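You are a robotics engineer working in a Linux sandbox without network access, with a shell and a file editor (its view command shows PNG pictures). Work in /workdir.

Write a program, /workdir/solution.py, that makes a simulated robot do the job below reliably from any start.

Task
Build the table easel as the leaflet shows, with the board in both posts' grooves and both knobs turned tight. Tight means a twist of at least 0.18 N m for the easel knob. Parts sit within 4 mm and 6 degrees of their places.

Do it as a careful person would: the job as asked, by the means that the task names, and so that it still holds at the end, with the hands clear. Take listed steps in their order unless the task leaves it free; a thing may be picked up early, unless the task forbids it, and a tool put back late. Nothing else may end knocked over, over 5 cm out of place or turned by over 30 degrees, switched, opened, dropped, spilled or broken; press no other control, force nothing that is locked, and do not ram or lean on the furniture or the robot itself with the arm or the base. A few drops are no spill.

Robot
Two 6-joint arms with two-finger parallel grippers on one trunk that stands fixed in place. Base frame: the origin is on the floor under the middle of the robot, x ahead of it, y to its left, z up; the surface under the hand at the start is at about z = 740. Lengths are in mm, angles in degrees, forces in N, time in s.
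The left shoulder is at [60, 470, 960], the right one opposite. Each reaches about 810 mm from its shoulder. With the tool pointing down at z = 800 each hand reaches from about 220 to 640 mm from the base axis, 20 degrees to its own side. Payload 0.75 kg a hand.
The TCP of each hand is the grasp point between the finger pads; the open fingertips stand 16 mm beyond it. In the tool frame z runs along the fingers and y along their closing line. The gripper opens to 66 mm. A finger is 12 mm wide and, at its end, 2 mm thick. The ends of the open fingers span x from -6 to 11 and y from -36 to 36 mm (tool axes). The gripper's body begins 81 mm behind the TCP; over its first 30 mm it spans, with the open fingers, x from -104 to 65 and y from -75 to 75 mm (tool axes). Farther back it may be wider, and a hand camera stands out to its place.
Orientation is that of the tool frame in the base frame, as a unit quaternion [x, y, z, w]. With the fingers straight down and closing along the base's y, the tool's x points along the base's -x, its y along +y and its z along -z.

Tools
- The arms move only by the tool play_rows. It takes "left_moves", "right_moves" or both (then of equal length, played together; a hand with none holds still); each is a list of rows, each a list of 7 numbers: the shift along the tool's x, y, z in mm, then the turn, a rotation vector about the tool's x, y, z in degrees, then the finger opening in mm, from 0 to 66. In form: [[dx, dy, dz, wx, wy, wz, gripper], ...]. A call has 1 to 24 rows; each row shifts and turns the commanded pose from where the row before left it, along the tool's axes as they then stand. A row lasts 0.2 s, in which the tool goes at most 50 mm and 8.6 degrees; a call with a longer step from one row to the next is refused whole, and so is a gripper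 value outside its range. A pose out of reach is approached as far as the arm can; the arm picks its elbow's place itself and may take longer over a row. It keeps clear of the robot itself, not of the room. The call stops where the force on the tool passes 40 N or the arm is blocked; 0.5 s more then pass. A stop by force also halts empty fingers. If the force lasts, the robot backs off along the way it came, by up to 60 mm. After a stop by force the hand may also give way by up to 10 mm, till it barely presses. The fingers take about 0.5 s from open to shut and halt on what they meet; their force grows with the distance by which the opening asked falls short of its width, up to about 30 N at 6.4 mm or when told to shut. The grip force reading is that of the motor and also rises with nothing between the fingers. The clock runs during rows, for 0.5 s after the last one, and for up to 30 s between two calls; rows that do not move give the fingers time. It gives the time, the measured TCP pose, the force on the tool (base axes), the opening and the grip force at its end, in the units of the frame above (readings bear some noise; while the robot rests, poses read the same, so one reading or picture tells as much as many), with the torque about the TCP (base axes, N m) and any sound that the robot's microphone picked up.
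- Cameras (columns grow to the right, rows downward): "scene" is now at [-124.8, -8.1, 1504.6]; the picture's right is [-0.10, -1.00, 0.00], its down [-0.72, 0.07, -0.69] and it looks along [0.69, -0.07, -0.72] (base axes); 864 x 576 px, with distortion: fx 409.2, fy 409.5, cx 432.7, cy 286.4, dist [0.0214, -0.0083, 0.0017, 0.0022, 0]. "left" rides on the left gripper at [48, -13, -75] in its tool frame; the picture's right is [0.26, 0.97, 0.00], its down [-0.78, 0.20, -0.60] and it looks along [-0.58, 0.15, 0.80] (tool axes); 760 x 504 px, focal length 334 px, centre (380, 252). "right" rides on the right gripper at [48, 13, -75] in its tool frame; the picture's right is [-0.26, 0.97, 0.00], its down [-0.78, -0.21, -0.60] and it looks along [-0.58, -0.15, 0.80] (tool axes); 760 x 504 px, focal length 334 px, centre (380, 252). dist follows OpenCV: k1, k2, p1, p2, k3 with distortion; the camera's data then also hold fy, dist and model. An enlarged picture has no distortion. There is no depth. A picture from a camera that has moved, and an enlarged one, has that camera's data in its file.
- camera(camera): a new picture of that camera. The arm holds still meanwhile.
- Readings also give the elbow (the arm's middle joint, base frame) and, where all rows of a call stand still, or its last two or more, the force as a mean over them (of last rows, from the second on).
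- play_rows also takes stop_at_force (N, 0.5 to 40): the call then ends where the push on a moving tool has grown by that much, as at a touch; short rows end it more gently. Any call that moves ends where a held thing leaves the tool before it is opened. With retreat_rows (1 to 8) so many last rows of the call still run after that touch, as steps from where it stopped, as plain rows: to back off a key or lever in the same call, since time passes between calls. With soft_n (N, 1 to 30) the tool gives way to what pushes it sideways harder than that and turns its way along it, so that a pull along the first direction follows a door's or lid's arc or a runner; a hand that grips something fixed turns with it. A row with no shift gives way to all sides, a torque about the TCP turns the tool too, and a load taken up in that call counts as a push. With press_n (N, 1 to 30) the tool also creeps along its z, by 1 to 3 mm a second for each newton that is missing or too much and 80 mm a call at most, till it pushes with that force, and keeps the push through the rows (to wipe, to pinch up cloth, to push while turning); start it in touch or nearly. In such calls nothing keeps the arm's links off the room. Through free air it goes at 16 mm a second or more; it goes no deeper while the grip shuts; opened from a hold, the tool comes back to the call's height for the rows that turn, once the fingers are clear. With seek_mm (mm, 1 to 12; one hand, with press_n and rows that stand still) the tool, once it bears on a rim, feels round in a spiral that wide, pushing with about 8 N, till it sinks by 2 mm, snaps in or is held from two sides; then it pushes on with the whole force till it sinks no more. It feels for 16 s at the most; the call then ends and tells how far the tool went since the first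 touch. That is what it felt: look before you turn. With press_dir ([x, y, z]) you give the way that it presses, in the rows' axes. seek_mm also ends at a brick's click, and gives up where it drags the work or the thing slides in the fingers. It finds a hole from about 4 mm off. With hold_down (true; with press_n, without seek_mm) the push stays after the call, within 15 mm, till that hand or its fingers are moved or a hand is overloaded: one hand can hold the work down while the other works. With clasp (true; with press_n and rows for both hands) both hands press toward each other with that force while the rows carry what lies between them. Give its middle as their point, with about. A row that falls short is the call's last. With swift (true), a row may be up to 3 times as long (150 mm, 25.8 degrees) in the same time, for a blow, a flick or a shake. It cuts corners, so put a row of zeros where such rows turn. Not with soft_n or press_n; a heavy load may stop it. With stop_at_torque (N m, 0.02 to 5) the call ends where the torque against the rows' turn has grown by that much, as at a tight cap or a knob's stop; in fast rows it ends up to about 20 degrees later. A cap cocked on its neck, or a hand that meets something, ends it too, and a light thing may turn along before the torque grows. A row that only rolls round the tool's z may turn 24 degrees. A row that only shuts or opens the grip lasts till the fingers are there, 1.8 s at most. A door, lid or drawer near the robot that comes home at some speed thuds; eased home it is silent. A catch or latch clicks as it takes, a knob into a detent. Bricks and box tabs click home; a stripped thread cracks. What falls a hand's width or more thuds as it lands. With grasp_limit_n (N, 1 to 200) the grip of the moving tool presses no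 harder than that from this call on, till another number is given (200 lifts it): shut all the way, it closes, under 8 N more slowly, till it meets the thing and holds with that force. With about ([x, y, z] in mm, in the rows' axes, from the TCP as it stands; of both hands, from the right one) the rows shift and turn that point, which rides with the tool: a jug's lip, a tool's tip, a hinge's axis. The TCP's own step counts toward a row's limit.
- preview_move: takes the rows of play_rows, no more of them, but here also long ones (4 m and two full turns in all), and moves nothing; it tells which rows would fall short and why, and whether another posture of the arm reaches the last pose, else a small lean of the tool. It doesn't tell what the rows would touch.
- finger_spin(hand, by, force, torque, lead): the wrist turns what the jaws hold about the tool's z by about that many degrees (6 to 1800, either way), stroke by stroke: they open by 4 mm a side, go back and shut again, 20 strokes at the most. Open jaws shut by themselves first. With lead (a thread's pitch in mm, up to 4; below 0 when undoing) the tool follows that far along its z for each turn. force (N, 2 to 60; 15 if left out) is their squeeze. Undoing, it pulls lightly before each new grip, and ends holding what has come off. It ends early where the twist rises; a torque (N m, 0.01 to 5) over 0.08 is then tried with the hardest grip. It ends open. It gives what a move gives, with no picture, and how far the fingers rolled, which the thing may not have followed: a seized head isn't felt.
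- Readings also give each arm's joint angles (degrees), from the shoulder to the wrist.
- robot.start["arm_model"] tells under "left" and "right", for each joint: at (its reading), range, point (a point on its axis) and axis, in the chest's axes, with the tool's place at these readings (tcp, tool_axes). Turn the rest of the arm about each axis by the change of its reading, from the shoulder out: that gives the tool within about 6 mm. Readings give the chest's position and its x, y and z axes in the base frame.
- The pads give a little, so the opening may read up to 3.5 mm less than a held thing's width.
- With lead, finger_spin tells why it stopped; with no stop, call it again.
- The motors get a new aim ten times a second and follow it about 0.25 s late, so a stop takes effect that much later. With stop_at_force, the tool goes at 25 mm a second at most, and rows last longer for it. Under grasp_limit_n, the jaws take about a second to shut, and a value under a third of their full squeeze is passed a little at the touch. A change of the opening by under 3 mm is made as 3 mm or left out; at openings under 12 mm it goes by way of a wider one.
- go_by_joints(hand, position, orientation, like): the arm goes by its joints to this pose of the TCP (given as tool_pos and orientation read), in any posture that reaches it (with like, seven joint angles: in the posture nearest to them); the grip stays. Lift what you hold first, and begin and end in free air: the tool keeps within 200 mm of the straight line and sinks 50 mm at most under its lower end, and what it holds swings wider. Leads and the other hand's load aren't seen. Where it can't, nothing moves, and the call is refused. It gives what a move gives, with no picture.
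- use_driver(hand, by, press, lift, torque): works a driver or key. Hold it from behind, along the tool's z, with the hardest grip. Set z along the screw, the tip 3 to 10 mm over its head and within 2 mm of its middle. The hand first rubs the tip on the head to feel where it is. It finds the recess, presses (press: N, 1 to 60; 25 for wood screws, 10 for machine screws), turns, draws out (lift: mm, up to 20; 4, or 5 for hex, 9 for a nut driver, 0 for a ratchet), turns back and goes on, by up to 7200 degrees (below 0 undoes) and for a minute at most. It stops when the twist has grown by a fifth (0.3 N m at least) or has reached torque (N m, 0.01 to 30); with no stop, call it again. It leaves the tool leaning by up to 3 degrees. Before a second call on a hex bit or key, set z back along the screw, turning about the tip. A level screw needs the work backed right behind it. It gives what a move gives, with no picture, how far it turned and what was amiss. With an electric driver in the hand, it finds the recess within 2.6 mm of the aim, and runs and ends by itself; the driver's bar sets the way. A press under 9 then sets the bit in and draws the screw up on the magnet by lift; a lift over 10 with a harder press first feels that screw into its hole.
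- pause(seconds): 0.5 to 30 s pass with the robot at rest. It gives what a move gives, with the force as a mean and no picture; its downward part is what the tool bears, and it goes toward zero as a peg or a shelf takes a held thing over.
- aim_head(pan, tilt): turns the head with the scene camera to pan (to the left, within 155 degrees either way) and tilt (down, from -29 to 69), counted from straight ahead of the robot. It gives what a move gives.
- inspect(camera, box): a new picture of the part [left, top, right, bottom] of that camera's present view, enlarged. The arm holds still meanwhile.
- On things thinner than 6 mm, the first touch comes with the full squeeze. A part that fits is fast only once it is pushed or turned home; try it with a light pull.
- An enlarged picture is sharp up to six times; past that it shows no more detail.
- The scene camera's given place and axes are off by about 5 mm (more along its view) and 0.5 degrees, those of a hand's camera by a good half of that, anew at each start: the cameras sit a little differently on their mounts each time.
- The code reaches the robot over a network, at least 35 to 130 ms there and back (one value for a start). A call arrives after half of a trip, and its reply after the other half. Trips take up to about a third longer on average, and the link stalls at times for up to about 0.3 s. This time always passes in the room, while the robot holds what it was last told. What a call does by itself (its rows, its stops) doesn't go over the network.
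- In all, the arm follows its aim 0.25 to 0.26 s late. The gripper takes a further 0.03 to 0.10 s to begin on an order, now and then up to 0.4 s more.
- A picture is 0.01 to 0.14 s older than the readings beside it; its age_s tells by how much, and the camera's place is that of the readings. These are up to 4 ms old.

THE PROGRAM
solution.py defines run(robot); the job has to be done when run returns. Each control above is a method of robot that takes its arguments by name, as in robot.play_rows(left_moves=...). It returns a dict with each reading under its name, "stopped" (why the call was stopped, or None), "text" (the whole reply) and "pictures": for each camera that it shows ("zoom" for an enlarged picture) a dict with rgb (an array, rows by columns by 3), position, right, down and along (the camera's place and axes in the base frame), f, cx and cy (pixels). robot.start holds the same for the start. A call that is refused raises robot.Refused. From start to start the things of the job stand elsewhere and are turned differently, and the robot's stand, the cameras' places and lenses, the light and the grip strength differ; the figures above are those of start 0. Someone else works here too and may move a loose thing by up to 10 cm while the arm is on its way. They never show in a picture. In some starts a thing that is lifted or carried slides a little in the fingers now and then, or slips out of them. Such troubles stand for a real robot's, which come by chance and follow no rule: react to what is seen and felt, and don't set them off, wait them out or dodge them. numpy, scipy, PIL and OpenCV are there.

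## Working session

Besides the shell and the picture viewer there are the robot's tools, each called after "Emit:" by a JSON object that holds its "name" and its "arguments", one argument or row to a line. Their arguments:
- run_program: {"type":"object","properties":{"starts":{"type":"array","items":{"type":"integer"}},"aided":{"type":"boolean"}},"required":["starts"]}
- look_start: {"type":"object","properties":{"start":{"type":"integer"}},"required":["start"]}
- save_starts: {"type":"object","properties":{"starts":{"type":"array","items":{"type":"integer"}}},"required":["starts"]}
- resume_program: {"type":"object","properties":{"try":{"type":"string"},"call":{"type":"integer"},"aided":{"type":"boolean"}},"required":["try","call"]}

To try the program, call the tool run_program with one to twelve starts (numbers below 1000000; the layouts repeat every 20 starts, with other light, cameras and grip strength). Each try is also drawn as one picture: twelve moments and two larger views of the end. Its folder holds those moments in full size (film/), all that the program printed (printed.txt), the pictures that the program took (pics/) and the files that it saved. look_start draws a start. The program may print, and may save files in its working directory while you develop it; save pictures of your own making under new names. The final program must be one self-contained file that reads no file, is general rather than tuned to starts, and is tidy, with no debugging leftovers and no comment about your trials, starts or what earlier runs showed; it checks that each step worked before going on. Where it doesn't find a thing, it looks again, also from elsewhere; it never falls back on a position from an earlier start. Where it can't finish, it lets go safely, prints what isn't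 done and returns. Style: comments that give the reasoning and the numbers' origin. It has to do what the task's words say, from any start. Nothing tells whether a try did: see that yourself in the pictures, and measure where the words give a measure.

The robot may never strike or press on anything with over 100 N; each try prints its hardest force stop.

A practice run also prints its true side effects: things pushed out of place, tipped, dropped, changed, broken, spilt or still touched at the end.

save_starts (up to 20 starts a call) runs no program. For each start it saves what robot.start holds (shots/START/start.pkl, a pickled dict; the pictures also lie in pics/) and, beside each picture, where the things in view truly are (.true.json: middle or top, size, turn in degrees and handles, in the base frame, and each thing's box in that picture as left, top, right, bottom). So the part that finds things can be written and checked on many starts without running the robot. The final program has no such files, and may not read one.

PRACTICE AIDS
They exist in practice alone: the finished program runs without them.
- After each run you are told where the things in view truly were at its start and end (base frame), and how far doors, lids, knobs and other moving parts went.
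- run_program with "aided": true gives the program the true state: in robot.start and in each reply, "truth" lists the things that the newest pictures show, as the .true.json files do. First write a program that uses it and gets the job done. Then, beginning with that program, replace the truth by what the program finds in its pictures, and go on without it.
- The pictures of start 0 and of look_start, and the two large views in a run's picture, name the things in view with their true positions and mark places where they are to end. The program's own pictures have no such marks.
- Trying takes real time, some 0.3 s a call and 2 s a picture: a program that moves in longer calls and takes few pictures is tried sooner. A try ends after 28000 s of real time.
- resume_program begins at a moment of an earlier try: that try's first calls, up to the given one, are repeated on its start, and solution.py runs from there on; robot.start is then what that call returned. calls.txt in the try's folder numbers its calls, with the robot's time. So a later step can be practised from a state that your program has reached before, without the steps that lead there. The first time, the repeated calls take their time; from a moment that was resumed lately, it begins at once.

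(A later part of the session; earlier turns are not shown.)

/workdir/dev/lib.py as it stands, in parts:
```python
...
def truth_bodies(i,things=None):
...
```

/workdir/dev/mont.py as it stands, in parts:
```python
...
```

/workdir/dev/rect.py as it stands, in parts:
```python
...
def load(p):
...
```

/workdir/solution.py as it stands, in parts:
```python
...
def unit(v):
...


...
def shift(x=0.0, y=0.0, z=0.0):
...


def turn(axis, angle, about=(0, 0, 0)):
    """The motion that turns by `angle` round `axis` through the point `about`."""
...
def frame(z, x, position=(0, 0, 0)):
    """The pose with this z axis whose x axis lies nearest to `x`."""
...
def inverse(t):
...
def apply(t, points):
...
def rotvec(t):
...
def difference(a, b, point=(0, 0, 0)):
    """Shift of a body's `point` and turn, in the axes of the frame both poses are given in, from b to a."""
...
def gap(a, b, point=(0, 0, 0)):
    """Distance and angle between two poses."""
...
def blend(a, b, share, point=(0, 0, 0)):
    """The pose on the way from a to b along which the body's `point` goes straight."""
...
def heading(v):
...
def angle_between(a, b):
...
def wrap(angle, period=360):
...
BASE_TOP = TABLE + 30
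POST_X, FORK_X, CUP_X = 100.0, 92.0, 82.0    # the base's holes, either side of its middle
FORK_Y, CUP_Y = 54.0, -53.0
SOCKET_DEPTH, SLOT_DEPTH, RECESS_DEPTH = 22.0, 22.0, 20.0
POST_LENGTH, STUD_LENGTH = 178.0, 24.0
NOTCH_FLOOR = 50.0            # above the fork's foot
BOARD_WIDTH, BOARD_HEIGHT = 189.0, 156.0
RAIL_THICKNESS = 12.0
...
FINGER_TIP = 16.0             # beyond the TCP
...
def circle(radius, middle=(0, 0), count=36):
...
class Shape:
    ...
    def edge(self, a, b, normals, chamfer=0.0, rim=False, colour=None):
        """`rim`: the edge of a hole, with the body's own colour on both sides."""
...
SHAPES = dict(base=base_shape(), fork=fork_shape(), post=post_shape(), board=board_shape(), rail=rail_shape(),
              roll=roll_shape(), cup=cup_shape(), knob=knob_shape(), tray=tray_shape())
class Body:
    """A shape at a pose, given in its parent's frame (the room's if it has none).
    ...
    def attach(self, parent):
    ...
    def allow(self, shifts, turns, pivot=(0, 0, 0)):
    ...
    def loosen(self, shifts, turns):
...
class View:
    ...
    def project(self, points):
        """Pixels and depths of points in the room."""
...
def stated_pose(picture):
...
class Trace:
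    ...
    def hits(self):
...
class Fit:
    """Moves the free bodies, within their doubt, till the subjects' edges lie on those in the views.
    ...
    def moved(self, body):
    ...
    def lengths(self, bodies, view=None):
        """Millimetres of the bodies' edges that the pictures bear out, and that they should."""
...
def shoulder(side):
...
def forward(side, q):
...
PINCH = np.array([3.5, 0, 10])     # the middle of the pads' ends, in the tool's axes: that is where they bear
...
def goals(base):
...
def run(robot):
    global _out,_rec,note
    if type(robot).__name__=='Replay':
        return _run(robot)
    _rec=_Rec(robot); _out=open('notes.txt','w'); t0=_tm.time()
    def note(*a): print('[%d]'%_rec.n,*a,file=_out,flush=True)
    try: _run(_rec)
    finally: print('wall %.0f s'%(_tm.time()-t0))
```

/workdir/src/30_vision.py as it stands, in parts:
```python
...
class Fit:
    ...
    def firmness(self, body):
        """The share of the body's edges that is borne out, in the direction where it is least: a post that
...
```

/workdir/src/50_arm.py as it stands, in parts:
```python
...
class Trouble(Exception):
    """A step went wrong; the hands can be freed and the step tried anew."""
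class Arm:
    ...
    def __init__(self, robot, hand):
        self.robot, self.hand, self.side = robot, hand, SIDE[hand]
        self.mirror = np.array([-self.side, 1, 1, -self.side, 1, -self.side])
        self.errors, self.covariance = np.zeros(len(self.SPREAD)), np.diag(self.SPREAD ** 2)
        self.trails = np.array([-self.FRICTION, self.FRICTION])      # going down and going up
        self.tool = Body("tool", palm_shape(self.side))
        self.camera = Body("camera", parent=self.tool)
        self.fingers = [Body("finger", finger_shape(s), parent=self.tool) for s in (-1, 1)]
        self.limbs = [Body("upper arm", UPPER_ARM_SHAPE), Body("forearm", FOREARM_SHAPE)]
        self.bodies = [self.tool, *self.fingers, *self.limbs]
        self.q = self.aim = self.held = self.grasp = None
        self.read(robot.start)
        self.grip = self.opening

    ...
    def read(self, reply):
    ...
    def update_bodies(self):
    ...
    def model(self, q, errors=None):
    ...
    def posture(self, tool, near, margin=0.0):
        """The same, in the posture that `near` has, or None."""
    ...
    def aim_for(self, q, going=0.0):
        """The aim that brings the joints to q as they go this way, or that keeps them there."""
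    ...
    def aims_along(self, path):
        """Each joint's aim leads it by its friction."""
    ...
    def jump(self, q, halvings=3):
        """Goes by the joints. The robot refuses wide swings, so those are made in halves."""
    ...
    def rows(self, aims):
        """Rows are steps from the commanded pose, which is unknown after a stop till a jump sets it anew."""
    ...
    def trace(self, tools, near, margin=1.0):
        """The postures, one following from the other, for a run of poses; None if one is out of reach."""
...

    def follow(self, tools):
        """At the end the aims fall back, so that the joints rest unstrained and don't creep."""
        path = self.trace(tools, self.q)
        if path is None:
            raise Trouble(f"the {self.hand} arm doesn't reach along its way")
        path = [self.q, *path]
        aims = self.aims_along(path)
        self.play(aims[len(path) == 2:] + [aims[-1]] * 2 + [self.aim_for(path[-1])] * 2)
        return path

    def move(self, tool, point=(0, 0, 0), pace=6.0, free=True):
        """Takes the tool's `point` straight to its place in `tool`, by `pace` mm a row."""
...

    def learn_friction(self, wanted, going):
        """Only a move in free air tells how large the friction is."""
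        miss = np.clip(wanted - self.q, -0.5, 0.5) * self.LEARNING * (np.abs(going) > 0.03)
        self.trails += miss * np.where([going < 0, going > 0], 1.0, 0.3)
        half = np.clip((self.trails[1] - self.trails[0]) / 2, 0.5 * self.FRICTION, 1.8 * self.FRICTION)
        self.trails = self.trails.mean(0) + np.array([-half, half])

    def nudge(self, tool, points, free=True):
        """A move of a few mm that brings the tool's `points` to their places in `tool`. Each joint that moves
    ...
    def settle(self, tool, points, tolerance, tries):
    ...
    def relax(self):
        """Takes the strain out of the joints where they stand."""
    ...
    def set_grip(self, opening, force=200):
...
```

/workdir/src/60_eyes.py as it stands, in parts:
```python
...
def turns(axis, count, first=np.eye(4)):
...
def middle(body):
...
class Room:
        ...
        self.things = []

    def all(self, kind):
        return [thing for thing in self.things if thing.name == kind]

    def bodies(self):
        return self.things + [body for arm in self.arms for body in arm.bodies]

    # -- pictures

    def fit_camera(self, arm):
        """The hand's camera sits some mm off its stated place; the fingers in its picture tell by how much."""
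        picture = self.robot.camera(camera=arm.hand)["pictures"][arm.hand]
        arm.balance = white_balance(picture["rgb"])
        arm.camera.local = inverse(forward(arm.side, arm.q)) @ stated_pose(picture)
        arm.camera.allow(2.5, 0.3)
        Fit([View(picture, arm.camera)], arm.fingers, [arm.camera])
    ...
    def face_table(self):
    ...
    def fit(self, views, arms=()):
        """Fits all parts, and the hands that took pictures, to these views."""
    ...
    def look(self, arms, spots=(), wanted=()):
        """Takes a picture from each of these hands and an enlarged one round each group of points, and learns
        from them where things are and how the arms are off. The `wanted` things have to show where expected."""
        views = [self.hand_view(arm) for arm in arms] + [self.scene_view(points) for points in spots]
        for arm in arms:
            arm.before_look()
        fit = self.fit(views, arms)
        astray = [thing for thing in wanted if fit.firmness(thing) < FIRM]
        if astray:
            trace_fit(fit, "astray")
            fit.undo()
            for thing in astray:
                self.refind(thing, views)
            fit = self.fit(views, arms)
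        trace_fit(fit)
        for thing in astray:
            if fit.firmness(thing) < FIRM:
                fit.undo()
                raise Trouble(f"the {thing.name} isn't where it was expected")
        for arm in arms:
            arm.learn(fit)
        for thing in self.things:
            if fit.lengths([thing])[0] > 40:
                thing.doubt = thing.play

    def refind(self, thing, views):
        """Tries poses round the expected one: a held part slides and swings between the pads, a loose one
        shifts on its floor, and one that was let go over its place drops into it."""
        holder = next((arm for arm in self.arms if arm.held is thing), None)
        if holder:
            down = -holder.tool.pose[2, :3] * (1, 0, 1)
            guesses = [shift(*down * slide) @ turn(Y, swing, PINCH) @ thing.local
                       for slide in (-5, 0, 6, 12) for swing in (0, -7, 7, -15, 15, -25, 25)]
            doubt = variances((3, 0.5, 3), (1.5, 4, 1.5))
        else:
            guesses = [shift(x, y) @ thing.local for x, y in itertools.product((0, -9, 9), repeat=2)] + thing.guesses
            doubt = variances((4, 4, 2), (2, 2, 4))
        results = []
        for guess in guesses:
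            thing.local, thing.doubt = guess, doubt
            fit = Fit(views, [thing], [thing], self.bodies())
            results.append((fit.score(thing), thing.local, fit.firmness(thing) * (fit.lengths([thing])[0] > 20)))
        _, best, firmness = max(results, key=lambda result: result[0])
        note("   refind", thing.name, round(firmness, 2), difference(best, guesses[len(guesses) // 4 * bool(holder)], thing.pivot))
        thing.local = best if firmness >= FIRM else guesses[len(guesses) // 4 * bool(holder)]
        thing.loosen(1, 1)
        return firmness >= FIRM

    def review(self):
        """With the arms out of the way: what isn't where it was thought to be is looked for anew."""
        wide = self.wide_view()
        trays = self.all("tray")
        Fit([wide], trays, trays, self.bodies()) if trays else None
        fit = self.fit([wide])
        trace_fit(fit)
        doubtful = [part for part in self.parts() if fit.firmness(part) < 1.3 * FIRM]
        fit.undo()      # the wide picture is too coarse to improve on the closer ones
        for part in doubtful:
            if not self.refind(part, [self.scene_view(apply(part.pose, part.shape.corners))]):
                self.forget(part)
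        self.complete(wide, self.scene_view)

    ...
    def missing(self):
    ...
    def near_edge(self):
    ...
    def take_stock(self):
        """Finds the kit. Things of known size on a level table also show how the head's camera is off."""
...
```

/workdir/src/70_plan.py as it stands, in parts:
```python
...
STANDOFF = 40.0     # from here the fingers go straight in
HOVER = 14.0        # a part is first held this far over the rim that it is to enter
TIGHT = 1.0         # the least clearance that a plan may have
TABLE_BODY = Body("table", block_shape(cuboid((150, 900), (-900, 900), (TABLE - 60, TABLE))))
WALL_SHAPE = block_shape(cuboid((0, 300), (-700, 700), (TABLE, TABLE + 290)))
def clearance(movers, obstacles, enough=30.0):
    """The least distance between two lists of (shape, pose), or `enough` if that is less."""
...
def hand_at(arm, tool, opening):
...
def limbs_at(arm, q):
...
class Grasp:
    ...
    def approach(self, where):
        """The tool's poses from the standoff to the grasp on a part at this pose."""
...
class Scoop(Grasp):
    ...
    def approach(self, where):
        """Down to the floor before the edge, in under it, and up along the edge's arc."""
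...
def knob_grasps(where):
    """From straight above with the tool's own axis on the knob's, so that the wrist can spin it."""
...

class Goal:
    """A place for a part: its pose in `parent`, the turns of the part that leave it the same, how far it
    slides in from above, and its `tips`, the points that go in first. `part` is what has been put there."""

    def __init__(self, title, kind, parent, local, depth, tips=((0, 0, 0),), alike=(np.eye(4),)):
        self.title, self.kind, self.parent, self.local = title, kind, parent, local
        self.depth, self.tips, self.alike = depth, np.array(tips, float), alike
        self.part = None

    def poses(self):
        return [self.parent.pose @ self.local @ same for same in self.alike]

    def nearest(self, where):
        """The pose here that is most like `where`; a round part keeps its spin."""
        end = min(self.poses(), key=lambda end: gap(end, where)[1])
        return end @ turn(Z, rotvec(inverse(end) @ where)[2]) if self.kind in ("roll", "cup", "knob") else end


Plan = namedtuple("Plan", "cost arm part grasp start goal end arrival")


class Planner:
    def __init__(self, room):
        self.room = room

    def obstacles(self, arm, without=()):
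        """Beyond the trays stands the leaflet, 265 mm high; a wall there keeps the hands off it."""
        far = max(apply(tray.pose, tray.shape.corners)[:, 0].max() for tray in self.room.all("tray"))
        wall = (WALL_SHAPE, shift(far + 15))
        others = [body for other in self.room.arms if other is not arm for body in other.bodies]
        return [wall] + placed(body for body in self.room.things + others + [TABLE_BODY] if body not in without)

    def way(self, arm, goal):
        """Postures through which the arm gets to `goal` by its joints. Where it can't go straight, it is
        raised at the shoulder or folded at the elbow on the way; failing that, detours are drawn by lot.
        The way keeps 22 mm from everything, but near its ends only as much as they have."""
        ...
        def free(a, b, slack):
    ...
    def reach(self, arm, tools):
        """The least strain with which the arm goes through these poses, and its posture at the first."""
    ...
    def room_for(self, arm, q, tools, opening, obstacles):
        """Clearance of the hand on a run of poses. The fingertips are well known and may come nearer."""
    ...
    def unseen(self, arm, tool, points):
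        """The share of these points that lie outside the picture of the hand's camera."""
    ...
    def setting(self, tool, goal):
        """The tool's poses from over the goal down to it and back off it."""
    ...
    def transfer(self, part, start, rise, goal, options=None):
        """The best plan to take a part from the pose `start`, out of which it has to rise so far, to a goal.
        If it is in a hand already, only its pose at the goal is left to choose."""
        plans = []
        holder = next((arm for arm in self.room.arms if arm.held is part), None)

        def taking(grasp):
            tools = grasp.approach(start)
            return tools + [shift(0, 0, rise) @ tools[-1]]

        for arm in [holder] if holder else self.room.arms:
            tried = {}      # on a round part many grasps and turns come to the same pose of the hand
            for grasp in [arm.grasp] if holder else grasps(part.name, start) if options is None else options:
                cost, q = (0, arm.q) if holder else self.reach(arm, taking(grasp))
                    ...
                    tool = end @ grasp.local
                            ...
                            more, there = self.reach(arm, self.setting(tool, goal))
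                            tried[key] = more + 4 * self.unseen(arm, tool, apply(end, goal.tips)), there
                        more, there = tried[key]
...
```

```bash
cd /workdir && python3 - <<'E'
p='src/60_eyes.py'; s=open(p).read()
s=s.replace('''        holder = next((arm for arm in self.arms if arm.held is thing), None)
        if holder:
            down = -holder.tool.pose[2, :3] * (1, 0, 1)
            guesses = [shift(*down * slide) @ turn(Y, swing, PINCH) @ thing.local
''','''        expected, holder = thing.local, self.holder(thing)
        if holder:
            down = -holder.tool.pose[2, :3] * (1, 0, 1)
            guesses = [shift(*down * slide) @ turn(Y, swing, PINCH) @ expected
''').replace("shift(x, y) @ thing.local for","shift(x, y) @ expected for").replace("guesses[len(guesses) // 4 * bool(holder)]","expected")
s=s.replace("Fit([wide], trays, trays, self.bodies()) if trays else None","Fit([wide], trays, trays, self.bodies())")
s=s.replace('''    def bodies(self):
''','''    def holder(self, thing):
        return next((arm for arm in self.arms if arm.held is thing), None)

    def bodies(self):
''')
open(p,'w').write(s)
p='src/70_plan.py'; s=open(p).read()
s=s.replace("holder = next((arm for arm in self.room.arms if arm.held is part), None)","holder = self.room.holder(part)")
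s+='''
    def drag(self, base, path):
        """For each arm its postures with the fingertips in one of the cups' recesses while the base goes
        along `path`, after one 40 mm above. The hands lean outward as far as reach and room ask."""
        pairs = []
        for sides in ((-1, 1), (1, -1)):
            choices = []
            for arm, side in zip(self.room.arms, sides):
                spots = np.array([apply(where, (side * CUP_X, CUP_Y, -13)) for where in path])
                out = unit((spots.mean(0) - shoulder(arm.side)) * (1, 1, 0))
                obstacles = self.obstacles(arm, [base])
                options = []
                for tilt, back in itertools.product(np.radians([0, 10, 20, 30, 38]), (-1, 1)):
                    hand = frame(out * np.sin(tilt) - Z * np.cos(tilt), out * back) @ shift(-PINCH[0], 0, -FINGER_TIP)
                    tools = [shift(*spot) @ hand for spot in (spots[0] + STANDOFF * Z, *spots, spots[-1] + STANDOFF * Z)]
                    cost, q = self.reach(arm, tools)
                    if q is not None and self.room_for(arm, q, tools, DRAG_OPENING, obstacles) > 6:
                        options.append((cost + 5 * tilt, tools, arm.trace(tools, q)))
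                choices.append(options)
            pairs += itertools.product(*choices)
        for pair in sorted(pairs, key=lambda pair: pair[0][0] + pair[1][0]):
            left, right = ([hand_at(arm, tool, DRAG_OPENING) + limbs_at(arm, q) for tool, q in zip(*option[1:])]
                           for arm, option in zip(self.room.arms, pair))
            if all(clearance(a, b) > 25 for a, b in zip(left, right)):
                note("drag", [(round(option[0], 1), option[1][0][:3, 2], option[2][0]) for option in pair])
                return [option[1:] for option in pair]
        raise Trouble("the hands can't both reach the base")
'''
s=s.replace('''TABLE_BODY =''','''DRAG_OPENING = 20.0     # the fingers then just fill a recess of the base
TABLE_BODY =''',1)
open(p,'w').write(s)
p='src/50_arm.py'; s=open(p).read()
a=s.index("    def follow(self, tools):"); b=s.index("    def learn_friction")
s=s[:a]+'''    def move(self, *tools, point=(0, 0, 0), pace=6.0, free=True):
        """Takes the tool's `point` in straight lines through its places in `tools`, by `pace` mm a row.
        At the end the aims fall back, so that the joints rest unstrained and don't creep."""
        steps = [self.tool.pose]
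        for tool in tools:
            distance, angle = gap(tool, steps[-1], point)
            count = int(max(distance / pace, 3 * angle / pace)) + 1
            steps += [blend(steps[-1], tool, k / count, point) for k in range(1, count + 1)]
        path = self.trace(steps, self.q)
        if path is None:
            raise Trouble(f"the {self.hand} arm doesn't reach along its way")
        aims = self.aims_along(path)
        self.play(aims[len(path) == 2:] + [aims[-1]] * 2 + [self.aim_for(path[-1])] * 2)
        if free:
            self.learn_friction(path[-1], path[-1] - path[-2])

'''+s[b:]
open(p,'w').write(s)
E
cat > src/80_skills.py <<'E'

# ---------------------------------------------------------------------------
# Skills: taking a part, setting it into its place, and moving the base.
# ---------------------------------------------------------------------------

GRIP_FORCE = dict(roll=16, cup=9)      # paper and thin plastic; all else takes the full squeeze


def corners(thing):
    return apply(thing.pose, thing.shape.corners)


class Hands:
    def __init__(self, room):
        self.room, self.planner = room, Planner(room)

    # -- through free air

    def go(self, arm, q):
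        for via in self.planner.way(arm, q):
            arm.jump(via)

    def go_to(self, arm, tool, near):
        q = arm.posture(tool, near, 1.0)
        if q is None:
            raise Trouble(f"the {arm.hand} arm doesn't reach")
        self.go(arm, q)

    def home(self, arm):
        """Beside the table's corner, clear of the other arm and of the scene camera's view."""
        return arm.postures(frame(-Z, -X, (250, 520 * arm.side, 1050)))[0]

    def park(self, arm):
        if np.abs(arm.q - self.home(arm)).max() > 8:
            self.go(arm, self.home(arm))

    def calibrate(self, arm):
        """Looks at the things on the table with the wrist bent and rolled in several ways, from so high
        that the readings' errors do no harm."""
        target = middle(self.room.all("base")[0]) + (0, 120 * arm.side, 0)
        for tilt, swing, roll in ((0, 0, 0), (35, -50, 0), (35, 20, 60), (25, 70, -60)):
            rotation = turn(Z, -35 * arm.side + swing * arm.side) @ turn(Y, -tilt) @ frame(-Z, -X) @ turn(Z, roll)
            sight = (rotation @ arm.camera.local)[:3, 2]
            tool = shift(*target - 220 * unit(sight * (1, 1, 0)) * (1 + sight[2])) @ shift(0, 0, 210) @ rotation
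            found = arm.postures(tool, 5)
            if found:
                self.go(arm, min(found, key=strain))
                self.room.look([arm])

    # -- taking

    def pick(self, plan, rise):
        arm, part, grasp = plan.arm, plan.part, plan.grasp
        arm.set_grip(grasp.opening)
        self.go_to(arm, grasp.approach(part.pose)[0], plan.start)
        part.loosen((2, 2, 0.5), (0.3, 0.3, 1.5))
        for step in (1, 2):
            self.room.look([arm], [corners(part)], [part])
            tools = grasp.approach(part.pose)
            arm.move(tools[step], pace=4, free=step == 1)
        if tools[3:]:
            arm.move(*tools[3:], pace=5, free=False)
            part.pose = arm.tool.pose @ inverse(grasp.local)
        else:
            arm.settle(tools[2], [PINCH], 1.3, 2)
        note("at grasp", difference(arm.tool.pose, part.pose @ grasp.local))
        arm.set_grip(0, GRIP_FORCE.get(part.name, 200))
        note("closed", arm.opening, grasp.width)
        if not max(1.0, grasp.width - 4.5) < arm.opening < grasp.width + 4:       # the pads give by 3.5 mm at most
            raise Trouble(f"the fingers didn't close on the {part.name}")
        self.take_hold(arm, part, grasp)
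        arm.move(shift(0, 0, rise) @ arm.tool.pose, free=False)
        self.check_hold(arm, [corners(part)], 1.5)
        note("lifted", arm.opening, difference(part.local, inverse(grasp.local), grasp.point))

    def take_hold(self, arm, part, grasp):
        """The closing fingers centre the part and square it up."""
        part.attach(arm.tool)
        point, axis = apply(part.local, grasp.point), part.local[:3, :3] @ grasp.axis
        part.local = shift(0, -point[1]) @ turn(np.cross(axis, Y), angle_between(axis, Y), point) @ part.local
        part.allow((0.4, 0.2, 0.4), (0.3, 0.5, 0.3), grasp.point)
        part.guesses, arm.held, arm.grasp = [], part, grasp

    def check_hold(self, arm, spots, slide, *wanted):
        """Looks how the part lies in the fingers, where it may have moved by some `slide` mm."""
        if arm.opening < max(1.0, arm.grasp.width - 4.5):
            raise Trouble(f"the {arm.held.name} has left the fingers")
        arm.held.loosen(slide * np.array([1, 0.4, 1]), slide * np.array([1, 2, 1]))
        self.room.look([arm], spots, [arm.held, *wanted])

    # -- setting in

    def carry(self, arm, goal):
        """To above the goal, in the best way for the part as it now lies in the hand."""
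        arm.grasp.local = inverse(arm.held.local)
        plan = self.planner.transfer(arm.held, None, 0, goal)
        if not plan:
            raise Trouble(f"the {arm.hand} hand can't bring the {arm.held.name} there as it holds it")
        self.go_to(arm, shift(0, 0, goal.depth + HOVER) @ plan.end @ arm.grasp.local, plan.arrival)

    def tool_for(self, arm, goal, height):
        """The tool's pose that holds the part so high over its place."""
        return shift(0, 0, height) @ goal.nearest(arm.held.pose) @ inverse(arm.held.local)

    def watch(self, arm, goal, slide):
        spot = np.r_[apply(arm.held.pose, goal.tips), apply(shift(0, 0, goal.depth) @ goal.poses()[0], goal.tips)]
        self.check_hold(arm, [spot], slide, *goal.supports())
        note("   seen", goal.miss(arm.held.pose).ravel(), difference(arm.held.pose, goal.nearest(arm.held.pose))[3:])

    def enter(self, arm, goal):
        """Lines the tips up just over the rim and lowers them. The arm is too soft to slide them sideways
        on the rim, so where they land on it they are lifted and lined up anew."""
        part = arm.held
        self.watch(arm, goal, 1.5)
        for attempt in range(9):
            tips = apply(part.local, goal.tips)
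            arm.move(self.tool_for(arm, goal, goal.depth + 5), point=tips.mean(0), pace=4, free=attempt == 0)
            self.watch(arm, goal, 0.3 if attempt == 0 else 1)
            # From the fourth try on the aim wanders, in case the pictures mislead.
            aside = turn(Z, 137 * attempt)[:3, 0] * 0.3 * max(0, attempt - 2)
            tips = apply(part.local, goal.tips)
            arm.settle(shift(*aside) @ self.tool_for(arm, goal, goal.depth + 2.5), tips, 0.65, 6)
            note("   settled", goal.miss(part.pose).ravel())
            arm.nudge(shift(*aside) @ self.tool_for(arm, goal, goal.depth - 6), tips, free=False)
            note("   pushed", attempt, goal.miss(part.pose).ravel())
            if goal.miss(part.pose)[:, 2].max() < goal.depth - 2.5:
                self.watch(arm, goal, 0.7)
                if goal.miss(part.pose)[:, 2].max() < goal.depth - 2.5:
                    return
        raise Trouble(f"the {part.name} doesn't go in")

    def slide_home(self, arm, goal):
        """In short pushes, so that a jam builds up little force: the arm gives a mm for each 0.75 N."""
        part, stalls = arm.held, 0
        while stalls < 3:
            height = goal.miss(part.pose)[:, 2].mean()
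            if height < 0.8:
                return
            arm.move(self.tool_for(arm, goal, max(height - 22, 0) - 3 - 3 * stalls),
                     point=apply(part.local, goal.tips).mean(0), pace=4, free=False)
            note("   slid", goal.miss(part.pose).ravel())
            if height - goal.miss(part.pose)[:, 2].mean() < 2:
                stalls += 1
                self.watch(arm, goal, 1)

    def let_go(self, arm, goal):
        part = arm.held
        arm.relax()
        arm.set_grip(arm.grasp.opening)
        arm.held = None
        part.attach(self.room.all("base")[0])
        part.guesses = [part.local]
        part.pose = goal.nearest(part.pose)
        part.allow(0.25, 0.3, goal.tips.mean(0))
        part.loosen(0.8, 1.2)
        arm.move(arm.tool.pose @ shift(0, 0, -STANDOFF), pace=5)
        self.room.look([arm], [corners(part)], [part])
        note("END", part.name, goal.miss(part.pose).ravel(), difference(part.pose, goal.nearest(part.pose))[3:])

    # -- moving the base

    def drag(self, base, path):
        """Slides the base along a path with a hand's fingertips in each cup recess."""
        arms = self.room.arms
        runs = self.planner.drag(base, path)
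        for arm, (tools, postures) in zip(arms, runs):
            arm.set_grip(DRAG_OPENING)
            self.go(arm, postures[0])
        planned = base.pose
        base.loosen((2, 2, 0), (0, 0, 1))
        self.room.look(arms, [corners(base)], [base])
        if gap(base.pose, planned)[0] > 6:
            raise Trouble("the base has moved")
        for arm, (tools, _) in zip(arms, runs):
            arm.move(base.pose @ inverse(planned) @ tools[1], pace=5, free=False)
        holes = [apply(inverse(base.pose) @ arm.tool.pose, PINCH) for arm in arms]
        paths = [arm.trace(tools[1:-1], arm.q) for arm, (tools, _) in zip(arms, runs)]
        if None in paths:
            raise Trouble("the hands can't both reach the base")
        leads = np.zeros((2, 6))
        for k in [*range(1, len(path)), len(path) - 1]:
            moves = {}
            for arm, postures, lead in zip(arms, paths, leads):
                aims = arm.aims_along(np.linspace(arm.q, postures[k], 5))[1:]
                moves[arm.hand + "_moves"] = arm.rows([aim + lead for aim in np.linspace(arm.aim - lead, aims[-1], 5)[1:]])
            reply = self.room.robot.play_rows(**moves)
            for arm in arms:
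                arm.read(reply)
            if reply["stopped"]:
                for arm in arms:
                    arm.aim = None
                break
            # The soft joints trail under the base's friction; the aims lead by what they trailed, up to some 10 N.
            limit = np.array([4.5, 1.2, 1.2, 2, 1.2, 1])
            leads = np.clip(leads + 0.8 * np.array([postures[k] - arm.q for arm, postures in zip(arms, paths)]), -limit, limit)
            note("   dragged", k, *[difference(arm.tool.pose, arm.model(postures[k]))[:3] for arm, postures in zip(arms, paths)], leads[:, :3].ravel())
        tips = [apply(arm.tool.pose, PINCH) for arm in arms]
        swung = turn(Z, heading(tips[1] - tips[0]) - heading(holes[1] - holes[0]))
        base.pose = shift(*(np.mean(tips, 0) - apply(swung, np.mean(holes, 0)))[:2], BASE_TOP) @ swung
        for arm in arms:
            arm.relax()
        for arm in arms:
            arm.move(shift(0, 0, STANDOFF) @ arm.tool.pose, free=False)
        base.loosen((4, 4, 0), (0, 0, 3))
        self.room.look(arms, [corners(base)], [base])
        note("base", base.pose[:2, 3], heading(base.pose[:3, 0]), "wanted", path[-1][:2, 3], heading(path[-1][:3, 0]))
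E
cat > src/90_job.py <<'E'

# ---------------------------------------------------------------------------
# The job, in the leaflet's order.
# ---------------------------------------------------------------------------

class PostTops:
    """A frame midway between the two posts' tops, with x toward the right one. The posts have some play
    in their sockets, and board and rail have to meet them where they stand."""

    def __init__(self, goals):
        self.goals = goals

    @property
    def pose(self):
        left, right = (apply(goal.part.pose, (0, 0, POST_LENGTH)) for goal in self.goals)
        return frame(Z, right - left, (left + right) / 2)


class Builder:
    def __init__(self, robot):
        self.room = Room(robot)
        self.hands = Hands(self.room)
        self.planner = self.hands.planner
        self.goals = []

    @property
    def base(self):
        return self.room.all("base")[0]

    def prepare(self):
        room = self.room
        for arm in room.arms:
            room.fit_camera(arm)
            arm.jump(self.hands.home(arm))
        room.face_table()
        room.take_stock()
        if room.missing():
            raise Trouble(f"not found: {room.missing()}")
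        for arm in room.arms:
            self.hands.calibrate(arm)
            self.hands.park(arm)

    def list_goals(self):
        """Of each pair the place that is harder to reach from the parts' tray comes first."""
        base, sides = self.base, dict(left=-1, right=1)
        forks = [Goal(f"{side} fork", "fork", base, shift(sides[side] * FORK_X, FORK_Y, -SLOT_DEPTH) @ turn(Z, 90),
                      SLOT_DEPTH, alike=turns(Z, 2)) for side in ("right", "left")]
        roll = Goal("paper roll", "roll", base, shift(0, FORK_Y, NOTCH_FLOOR + 5 - SLOT_DEPTH) @ turn(Y, 90), 18,
                    [(0, 0, -FORK_X), (0, 0, FORK_X)], [a @ b for a in turns(Z, 12) for b in turns(X, 2)], forks)
        posts = [Goal(f"{side} post", "post", base, shift(s * POST_X, 0, -SOCKET_DEPTH) @ turn(Z, 90 + 90 * s),
                      SOCKET_DEPTH) for side, s in sides.items()]
        tops = PostTops(posts)
        board = Goal("board", "board", tops, shift(0, 0, -BOARD_HEIGHT / 2), BOARD_HEIGHT,
                     [(s * BOARD_WIDTH / 2, 0, -BOARD_HEIGHT / 2) for s in (-1, 1)],
                     [a @ b for a in turns(Z, 2) for b in turns(X, 2)], posts)
        rail = Goal("rail", "rail", tops, shift(0, 0, RAIL_THICKNESS / 2), STUD_LENGTH,
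                    [(s * POST_X, 0, -RAIL_THICKNESS / 2) for s in (-1, 1)],
                    [a @ b for a in turns(Z, 2) for b in turns(X, 2)], posts)
        knobs = [Goal(f"{side} knob", "knob", tops, shift(s * POST_X, 0, RAIL_THICKNESS), STUD_LENGTH - RAIL_THICKNESS,
                      alike=turns(Z, 12), under=posts) for side, s in sides.items()]
        cups = [Goal(f"{side} cup", "cup", base, shift(sides[side] * CUP_X, CUP_Y, -RECESS_DEPTH), RECESS_DEPTH,
                     alike=turns(Z, 16)) for side in ("right", "left")]
        self.goals = [*forks, roll, *posts, board, rail, *knobs, *cups]

    # -- the base

    def base_path(self):
        """Both studs are in reach of a hand from above only if the base lies across, near the table's edge.
        It is turned midway between the trays, by a quarter turn or so at a time, with its corners on the table."""
        right, left = sorted((corners(tray)[:, 1] for tray in self.room.all("tray")), key=np.mean)
        between, spare = (right.max() + left.min()) / 2, max(0, (left.min() - right.max()) / 2 - 145)
        place = shift(self.room.near_edge() + 80, np.clip(0, between - spare, between + spare), BASE_TOP) @ turn(Z, -90)
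        distance, angle = gap(place, self.base.pose)
        if distance < 14 and angle < 7:
            return None
        marks = [self.base.pose]
        if angle > 25:
            now = heading(self.base.pose[:3, 0])
            rest = wrap(-90 - now)
            pivot = shift(self.room.near_edge() + 128, between, BASE_TOP)
            marks += [pivot @ turn(Z, now), pivot @ turn(Z, now + (rest if angle < 110 else rest / 2))]
        if angle < 110:
            marks.append(place)
        path = marks[:1]
        for a, b in zip(marks, marks[1:]):
            count = int(np.dot(gap(a, b), (1, 1.7)) / 16) + 1      # a recess goes 1.7 mm for each degree
            path += [blend(a, b, k / count) for k in range(1, count + 1)]
        return path

    def place_base(self):
        for _ in range(5):
            path = self.base_path()
            if path is None:
                return
            self.hands.drag(self.base, path)
            self.survey()

    # -- the parts

    def survey(self):
        for arm in self.room.arms:
            self.hands.park(arm)
        self.room.review()
        checkpoint(self)

    def rise(self, part):
        """How far a part has to be lifted to be free."""
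        inside = [goal.depth - goal.miss(part.pose)[:, 2].min() for goal in self.goals[:5] + self.goals[-2:]
                  if goal.kind == part.name and np.abs(goal.miss(part.pose)[:, :2]).max() < 6]
        return max([30] + [depth + HOVER for depth in inside])

    def stations(self, goal):
        """Places where a part can be put down to be taken anew, by the other hand or from another side."""
        if goal.kind == "post":
            return [Goal("socket", "post", self.base, goal.local @ spin, goal.depth) for spin in turns(Z, 4)[1:]]
        if goal.kind == "fork":
            return [other for other in self.goals if other.kind == "fork" and other is not goal and not other.part]
        if goal.kind == "knob":
            return [Goal("rail's top", "knob", goal.parent, shift(x, 0, RAIL_THICKNESS), 0, alike=turns(Z, 12))
                    for x in (-50, -25, 0)]
        return []

    def plan(self, goal):
        loose = [part for part in self.room.all(goal.kind) if all(part is not other.part for other in self.goals)]

        def last_leg(part, start, rise):
            return self.planner.transfer(part, start, rise, goal, knob_grasps(start) if goal.kind == "knob" else None)

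        plans = [plan for plan in (last_leg(part, part.pose, self.rise(part)) for part in loose) if plan]
        for station in self.stations(goal) if not plans else ():
            for part in loose:
                first = self.planner.transfer(part, part.pose, self.rise(part), station)
                second = first and last_leg(part, first.end, max(30, station.depth + HOVER))
                if second:
                    plans.append(first._replace(cost=first.cost + second.cost))
        if not plans:
            raise Trouble(f"no hand can bring a {goal.kind} to its place")
        plan = min(plans, key=lambda plan: plan.cost)
        note("PLAN", goal.title, "->", plan.goal.title, round(plan.cost, 1), plan.arm.hand, plan.grasp.point, plan.start.round(), plan.arrival.round())
        return plan

    def fill(self, goal):
        for _ in range(4):
            plan = self.plan(goal)
            arm, part = plan.arm, plan.part
            self.hands.pick(plan, self.rise(part))
            self.hands.carry(arm, plan.goal)
            self.hands.enter(arm, plan.goal)
            self.hands.slide_home(arm, plan.goal)
            self.hands.let_go(arm, plan.goal)
            if plan.goal is goal and np.abs(goal.miss(part.pose)).max() < 2.5:
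                goal.part = part
            self.survey()
            if goal.part:
                return
        raise Trouble(f"the {goal.title} isn't in its place")

    def build(self):
        if not self.goals:
            self.prepare()
            self.list_goals()
        self.place_base()
        for goal in self.goals:
            if not goal.part and goal.kind != "knob":
                self.fill(goal)


def run(robot):
    Builder(robot).build()
E
python3 - <<'E'
p='/workdir/src/70_plan.py'; s=open(p).read()
a=s.index("class Goal:"); b=s.index("Plan = namedtuple")
s=s[:a]+'''class Goal:
    """A place for a part: its pose in `parent`, how far it slides in from above, the points that go in first,
    the turns that leave it the same, and the goals `under` it. `part` is what has been put there."""

    def __init__(self, title, kind, parent, local, depth, tips=((0, 0, 0),), alike=(np.eye(4),), under=()):
        self.title, self.kind, self.parent, self.local = title, kind, parent, local
        self.depth, self.alike, self.under = depth, alike, under
        self.tips = np.array(tips, float)
        self.part = None

    def supports(self):
        return [goal.part for goal in self.under] or [self.parent]

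    def poses(self):
        place = self.parent.pose @ self.local
        return [place @ same for same in self.alike]

    def nearest(self, where):
        """The pose here that is most like `where`; a round part keeps its spin."""
        end = max(self.poses(), key=lambda end: np.sum(end[:3, :3] * where[:3, :3]))
        return end @ turn(Z, rotvec(inverse(end) @ where)[2]) if self.kind in ("roll", "cup", "knob") else end

    def marks(self):
        """Where the tips belong."""
        return apply(self.parent.pose @ self.local, self.tips)

    def tips_of(self, where):
        """Where they are on a part at this pose."""
        return apply(where @ inverse(self.nearest(where)), self.marks())

    def miss(self, where):
        return self.tips_of(where) - self.marks()


'''+s[b:]
s=s.replace("self.unseen(arm, tool, apply(end, goal.tips))","self.unseen(arm, tool, goal.marks())")
open(p,'w').write(s)
p='/workdir/src/80_skills.py'; s=open(p).read()
s=s.replace("spot = np.r_[apply(arm.held.pose, goal.tips), apply(shift(0, 0, goal.depth) @ goal.poses()[0], goal.tips)]","spot = np.r_[goal.tips_of(arm.held.pose), goal.marks() + goal.depth * Z]")
s=s.replace("apply(part.local, goal.tips)","self.tips(arm, goal)").replace("part.allow(0.25, 0.3, goal.tips.mean(0))","part.allow(0.25, 0.3, apply(inverse(part.pose), goal.marks().mean(0)))")
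s=s.replace('''    def watch(self''','''    def tips(self, arm, goal):
        """The held part's tips in the tool's axes."""
        return apply(inverse(arm.tool.pose), goal.tips_of(arm.held.pose))

    def watch(self''')
open(p,'w').write(s)
p='/workdir/src/90_job.py'; s=open(p).read()
s=s.replace('''shift(x, 0, RAIL_THICKNESS), 0, alike=turns(Z, 12))
                    for x''','''shift(x, 0, RAIL_THICKNESS), 0, alike=turns(Z, 12),
                         under=goal.under) for x''')
open(p,'w').write(s)
E
cat > dev/logger.py <<'E'

# ---- development only: record every call ----
import pickle as _pk, sys as _sys, time as _tm, base64 as _b64, traceback as _tb
np.set_printoptions(precision=2,suppress=True,linewidth=220,legacy='1.25')
class _Rec:
    def __init__(s,robot):
        s._r=robot; s.Refused=robot.Refused; s.start=robot.start; s._f=open('log.pkl','wb'); s.n=_N0; s._put('start',{},robot.start)
    def _put(s,n,k,r):
        if isinstance(r,dict): r={**r,'pictures':{c:{a:b for a,b in p.items() if a!='rgb'} for c,p in r.get('pictures',{}).items()}}
        _pk.dump((n,k,r),s._f); s._f.flush()
    def __getattr__(s,n):
        def call(**k):
            s.n+=1
            try: r=getattr(s._r,n)(**k)
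            except s.Refused as e:
                s._put(n,k,str(e)); note('REFUSED',n,str(e)[:200]); raise
            s._put(n,k,r)
            if r.get('stopped'): note('STOPPED',n,r['stopped'])
            if 'sound' in r and r['sound']: note('SOUND',r['sound'])
            return r
        return call
def trace_fit(fit,tag=''):
    ims=[]
    for v in dict.fromkeys(t.view for t in fit.traces):
        im=np.clip(v.rgb[:,:,::-1],0,255).astype('u1').copy()
        for t in fit.traces:
            if t.view is v:
                px=v.project(apply(t.body.pose,t.points))[0]
                for p,h in zip(px,t.hits()): cv2.circle(im,(int(p[0]*16),int(p[1]*16)),16,(0,255,0) if h else (255,0,255),-1,cv2.LINE_AA,4)
        ims.append(cv2.copyMakeBorder(im,0,576-im.shape[0],0,864-im.shape[1],0))
    if ims and len(ims)<5: cv2.imwrite('fit%03d%s.jpg'%(_rec.n,tag[:1]),np.hstack(ims),[cv2.IMWRITE_JPEG_QUALITY,80])
    note('      fit',tag,' '.join('%s %.2f'%(b.name,fit.firmness(b)) for b in dict.fromkeys(t.body for t in fit.traces) if fit.lengths([b])[1]>20 and fit.firmness(b)<0.65),'|',*[fit.moved(b) for b in fit.free if b.name in('tool','head')])
def checkpoint(B):
    R=B.room; T=R.things; ix=lambda t:T.index(t) if t in T else None
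    d=dict(n=_rec.n,things=[(t.name,t.local if t.parent in T else t.pose,ix(t.parent),t.play,t.pivot) for t in T],head=R.head.local,goals=[ix(g.part) for g in B.goals],
           arms=[{k:getattr(a,k) for k in('errors','covariance','trails','balance','grip','aim','q')}|dict(cam=a.camera.local) for a in R.arms])
    _pk.dump(d,open('ck%03d.pkl'%_rec.n,'wb')); note('CHECKPOINT')
def restore(robot):
    B=Builder(robot); R=B.room; d=_pk.loads(_b64.b64decode(_CK)); R.head.local=d['head']
    for a,s in zip(R.arms,d['arms']):
        a.camera.local=s.pop('cam'); a.__dict__.update(s); a.update_bodies()
    R.things=[Body(n,SHAPES[n],l) for n,l,*_ in d['things']]
    for t,(n,l,p,play,pivot) in zip(R.things,d['things']): t.parent=None if p is None else R.things[p]; t.play=t.doubt=play; t.pivot=pivot
    R.face_table(); B.list_goals()
    for g,k in zip(B.goals,d['goals']): g.part=None if k is None else R.things[k]
    return B
_run=run
def run(robot):
    global _out,_rec,note
    _rec=_Rec(robot); _out=open('notes.txt','w'); t0=_tm.time()
    def note(*a): print('[%d]'%_rec.n,*a,file=_out,flush=True)
    try:
        if 'experiment' in globals(): experiment(restore(_rec) if _CK else Builder(_rec))
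        elif _CK: restore(_rec).build()
        else: _run(_rec)
    except Exception as e:
        note(_tb.format_exc()); print('CRASH',repr(e)[:200])
    finally: print('calls %d wall %.0f s'%(_rec.n,_tm.time()-t0))
E
cat > dev/build.sh <<'E'
#!/bin/bash
# build.sh [experiment file or -] [checkpoint file]
cd /workdir
{ cat src/[0-9]*.py; [ -n "$1" ] && [ "$1" != - ] && cat $1
  if [ -n "$2" ]; then echo "_CK='$(base64 -w0 $2)'"; echo "_N0=$(basename $2 .pkl | sed 's/ck0*//')"; else echo "_CK=None;_N0=0"; fi
  cat dev/logger.py; } > solution.py
python3 -c "import runpy; runpy.run_path('solution.py')"
E
cat > dev/t13.py <<'E'
exec(open('/workdir/dev/lib.py').read())
import time
note=lambda *a:print('    ',*a)
checkpoint=trace_fit=lambda *a:None
class R: pass
def mock(i):
    r=R(); r.start=pickle.load(open(f'/workdir/shots/{i}/start.pkl','rb')); B=Builder(r); room=B.room
    for a in room.arms:
        a.camera.local=inverse(forward(a.side,a.q))@stated_pose(r.start['pictures'][a.hand]); a.q=B.hands.home(a); a.update_bodies()
    room.things=truth_bodies(i); B.list_goals(); return B
def dry(i):
    B=mock(i); room=B.room; P=B.planner; print('start',i)
    if room.missing(): print('   missing',room.missing()); return
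    while (path:=B.base_path()):
        t=time.time(); P.drag(B.base,path); B.base.pose=path[-1]; print('    drag %.1fs'%(time.time()-t),len(path),path[-1][:2,3])
    for g in B.goals:
        while not g.part:
            t=time.time()
            try: p=B.plan(g)
            except Trouble as e:
                print('   FAIL',g.title,e); part=[x for x in room.all(g.kind) if all(x is not o.part for o in B.goals)][0]; part.pose=g.poses()[0]; g.part=part; break
            t1=time.time(); a=p.arm; a.opening=p.grasp.opening; n=[]
            try:
                n.append(len(P.way(a,p.start))); tools=p.grasp.approach(p.part.pose); tools.append(shift(0,0,B.rise(p.part))@tools[-1]); a.q=a.trace(tools,p.start)[-1]; a.opening=p.grasp.width; a.update_bodies()
                p.part.parent=a.tool; p.part.local=inverse(p.grasp.local); a.held=p.part
                n.append(len(P.way(a,p.arrival))); a.held=None; p.part.parent=None; p.part.local=p.end
                a.q=a.trace(P.setting(p.end@p.grasp.local,p.goal),p.arrival)[-1]; a.opening=p.grasp.opening; a.update_bodies()
                n.append(len(P.way(a,B.hands.home(a))))
            except Trouble as e: print('   FAIL way',n,e)
            a.held=None; p.part.parent=None; p.part.local=p.end; a.q=B.hands.home(a); a.update_bodies()
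            print('         plan %.1fs ways %.1fs'%(t1-t,time.time()-t1),n,'z',(p.end@p.grasp.local)[:3,2])
            if p.goal is g: g.part=p.part
if __name__=='__main__':
  for i in map(int,sys.argv[1:]): dry(i)
E
dev/build.sh && (python3 dev/t13.py 0 > dev/o1.txt 2>&1 & python3 dev/t13.py 10 > dev/o2.txt 2>&1; wait; cat dev/o1.txt dev/o2.txt | cut -c1-230)
```

```text
start 0
     drag [(np.float64(12.3), array([ 0.25, -0.43, -0.87]), array([-56.65,  36.69,  90.03,  -4.27,  23.38,   6.86])), (np.float64(0.9), array([ 0.11,  0.13, -0.98]), array([ 44.02,  22.19, 110.96,   1.46,  36.9 ,  -6.15]))]
    drag 0.4s 7 [344.43 -68.85]
     PLAN right fork -> right fork 11.1 left [ 0.   -3.28 46.  ] [-31.  49.  73. -17.  90. -25.] [-54.  60.  51. -58.  35.  76.]
         plan 1.8s ways 1.9s [2, 2, 1] z [-0.   -0.82 -0.57]
     PLAN left fork -> left fork 5.5 left [ 0.   -2.59 46.  ] [-44.  41.  80.  -9.  72. -32.] [-36.  43. 103.  68. -58. -32.]
         plan 1.0s ways 2.4s [1, 2, 2] z [-0.   -0.97 -0.26]
     PLAN paper roll -> paper roll 2.0 right [0. 0. 0.] [ -5.  24. 107.  -0.  50.  -6.] [ 50.  41.  70.   0.  70. 140.]
         plan 0.8s ways 1.7s [1, 2, 1] z [-0. -0. -1.]
     PLAN left post -> left post 6.2 right [  0.   0. 100.] [13. 34. 92.  2. 64. 11.] [ 46.  37. 106. -56. -55.  31.]
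         plan 0.9s ways 3.9s [1, 3, 2] z [-0.    0.98 -0.17]
     PLAN right post -> socket 7.3 right [  0.   0. 130.] [  20.   33.   93.   -0.   54. -161.] [  76.   30.  129. -103.   85.  -21.]
         plan 3.6s ways 3.2s [1, 3, 2] z [ 1. -0. -0.]
     PLAN right post -> right post 1.4 right [  0.   0. 130.] [46. 15. 96.  0. 69. 46.] [ 46.  15.  97.   0.  68. 136.]
         plan 1.1s ways 2.8s [2, 1, 2] z [ 0.  0. -1.]
     PLAN board -> board 9.0 left [ 15.   0. -67.] [-56.  38.  98.  55.  65. -41.] [ -55.   32.   43.  -18.   78. -146.]
         plan 1.0s ways 3.4s [1, 3, 2] z [ 0.   -0.53 -0.85]
     PLAN rail -> rail 5.0 right [0.  0.  1.5] [  6.  26. 106.   0.  48.   5.] [ 54.  27.  67.   0.  86. 144.]
         plan 0.3s ways 1.5s [1, 2, 1] z [ 0.  0. -1.]
   FAIL left knob no hand can bring a knob to its place
     PLAN right knob -> right knob 0.2 right [-1.75 -3.03 15.  ] [   9.    4.  141.    0.   35. -142.] [47. 12. 89.  0. 80. 77.]
         plan 0.1s ways 1.4s [1, 2, 1] z [ 0.  0. -1.]
     PLAN right cup -> right cup 3.2 left [ 0.  0. 38.] [-33.  46.  74.  -3.  99.  -5.] [-76.  50.  65.  35.  34. 125.]
         plan 2.5s ways 5.3s [1, 4, 2] z [ 0.45 -0.45 -0.77]
     PLAN left cup -> left cup 1.2 left [ 0.  0. 38.] [-25.  25. 105.   1.  70.   2.] [-71.  36.  84.  23.  55.  96.]
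         plan 6.4s ways 5.2s [1, 4, 2] z [ 0.34 -0.   -0.94]
start 10
Traceback (most recent call last):
  File "/workdir/dev/t13.py", line 34, in <module>
    for i in map(int,sys.argv[1:]): dry(i)
                                    ~~~^^^
  File "/workdir/dev/t13.py", line 15, in dry
    t=time.time(); P.drag(B.base,path); B.base.pose=path[-1]; print('    drag %.1fs'%(time.time()-t),len(path),path[-1][:2,3])
                   ~~~~~~^^^^^^^^^^^^^
  File "/workdir/src/70_plan.py", line 334, in drag
    raise Trouble("the hands can't both reach the base")
Trouble: the hands can't both reach the base
```

```bash
cd /workdir && ls runs/012_start15/pics | tr '\n' ' ' | cut -c1-1500; python3 dev/mont.py 2 1 runs/012_start15/pics/007_scene.png runs/012_start15/pics/109_right.png runs/012_start15/pics/034_right.png runs/012_start15/pics/025_left.png
```

```text
000_left.json 000_left.png 000_right.json 000_right.png 000_scene.json 000_scene.png 001_left.json 001_left.png 003_right.json 003_right.png 007_scene.json 007_scene.png 008_zoom.json 008_zoom.png 009_zoom.json 009_zoom.png 010_zoom.json 010_zoom.png 011_zoom.json 011_zoom.png 012_zoom.json 012_zoom.png 013_zoom.json 013_zoom.png 014_zoom.json 014_zoom.png 015_zoom.json 015_zoom.png 016_zoom.json 016_zoom.png 017_zoom.json 017_zoom.png 018_zoom.json 018_zoom.png 019_zoom.json 019_zoom.png 020_zoom.json 020_zoom.png 021_zoom.json 021_zoom.png 023_zoom.json 023_zoom.png 026_left.json 026_left.png 028_left.json 028_left.png 031_left.json 031_left.png 033_left.json 033_left.png 037_right.json 037_right.png 040_right.json 040_right.png 042_right.json 042_right.png 045_right.json 045_right.png 051_left.json 051_left.png 052_zoom.json 052_zoom.png 054_left.json 054_left.png 055_zoom.json 055_zoom.png 060_left.json 060_left.png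 061_zoom.json 061_zoom.png 068_left.json 068_left.png 069_zoom.json 069_zoom.png 076_left.json 076_left.png 077_zoom.json 077_zoom.png 083_left.json 083_left.png 084_zoom.json 084_zoom.png 090_left.json 090_left.png 091_zoom.json 091_zoom.png 094_left.json 094_left.png 095_zoom.json 095_zoom.png 100_left.json 100_left.png 101_zoom.json 101_zoom.png 106_right.json 106_right.png 107_zoom.json 107_zoom.png 110_right.json 110_right.png 111_zoom.json 111_zoom.png 117_right.json 117_right.png 118_zoom.json 118_zoom.png 129_right.json 129_right.png 130_zoom.json 130_[ WARN:0@0.024] global loadsave.cpp:275 findDecoder imread_('runs/012_start15/pics/109_right.png'): can't open/read file: check file path/integrity
[ WARN:0@0.024] global loadsave.cpp:275 findDecoder imread_('runs/012_start15/pics/034_right.png'): can't open/read file: check file path/integrity
[ WARN:0@0.024] global loadsave.cpp:275 findDecoder imread_('runs/012_start15/pics/025_left.png'): can't open/read file: check file path/integrity
Traceback (most recent call last):
  File "/workdir/dev/mont.py", line 13, in <module>
    mont(ims,cols,'/workdir/dev/a.png',scale)
    ~~~~^^^^^^^^^^^^^^^^^^^^^^^^^^^^^^^^^^^^^
  File "/workdir/dev/mont.py", line 3, in mont
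    h=max(i.shape[0] for i in ims);w=max(i.shape[1] for i in ims)
  File "/workdir/dev/mont.py", line 3, in <genexpr>
    h=max(i.shape[0] for i in ims);w=max(i.shape[1] for i in ims)
          ^^^^^^^
AttributeError: 'NoneType' object has no attribute 'shape'
```

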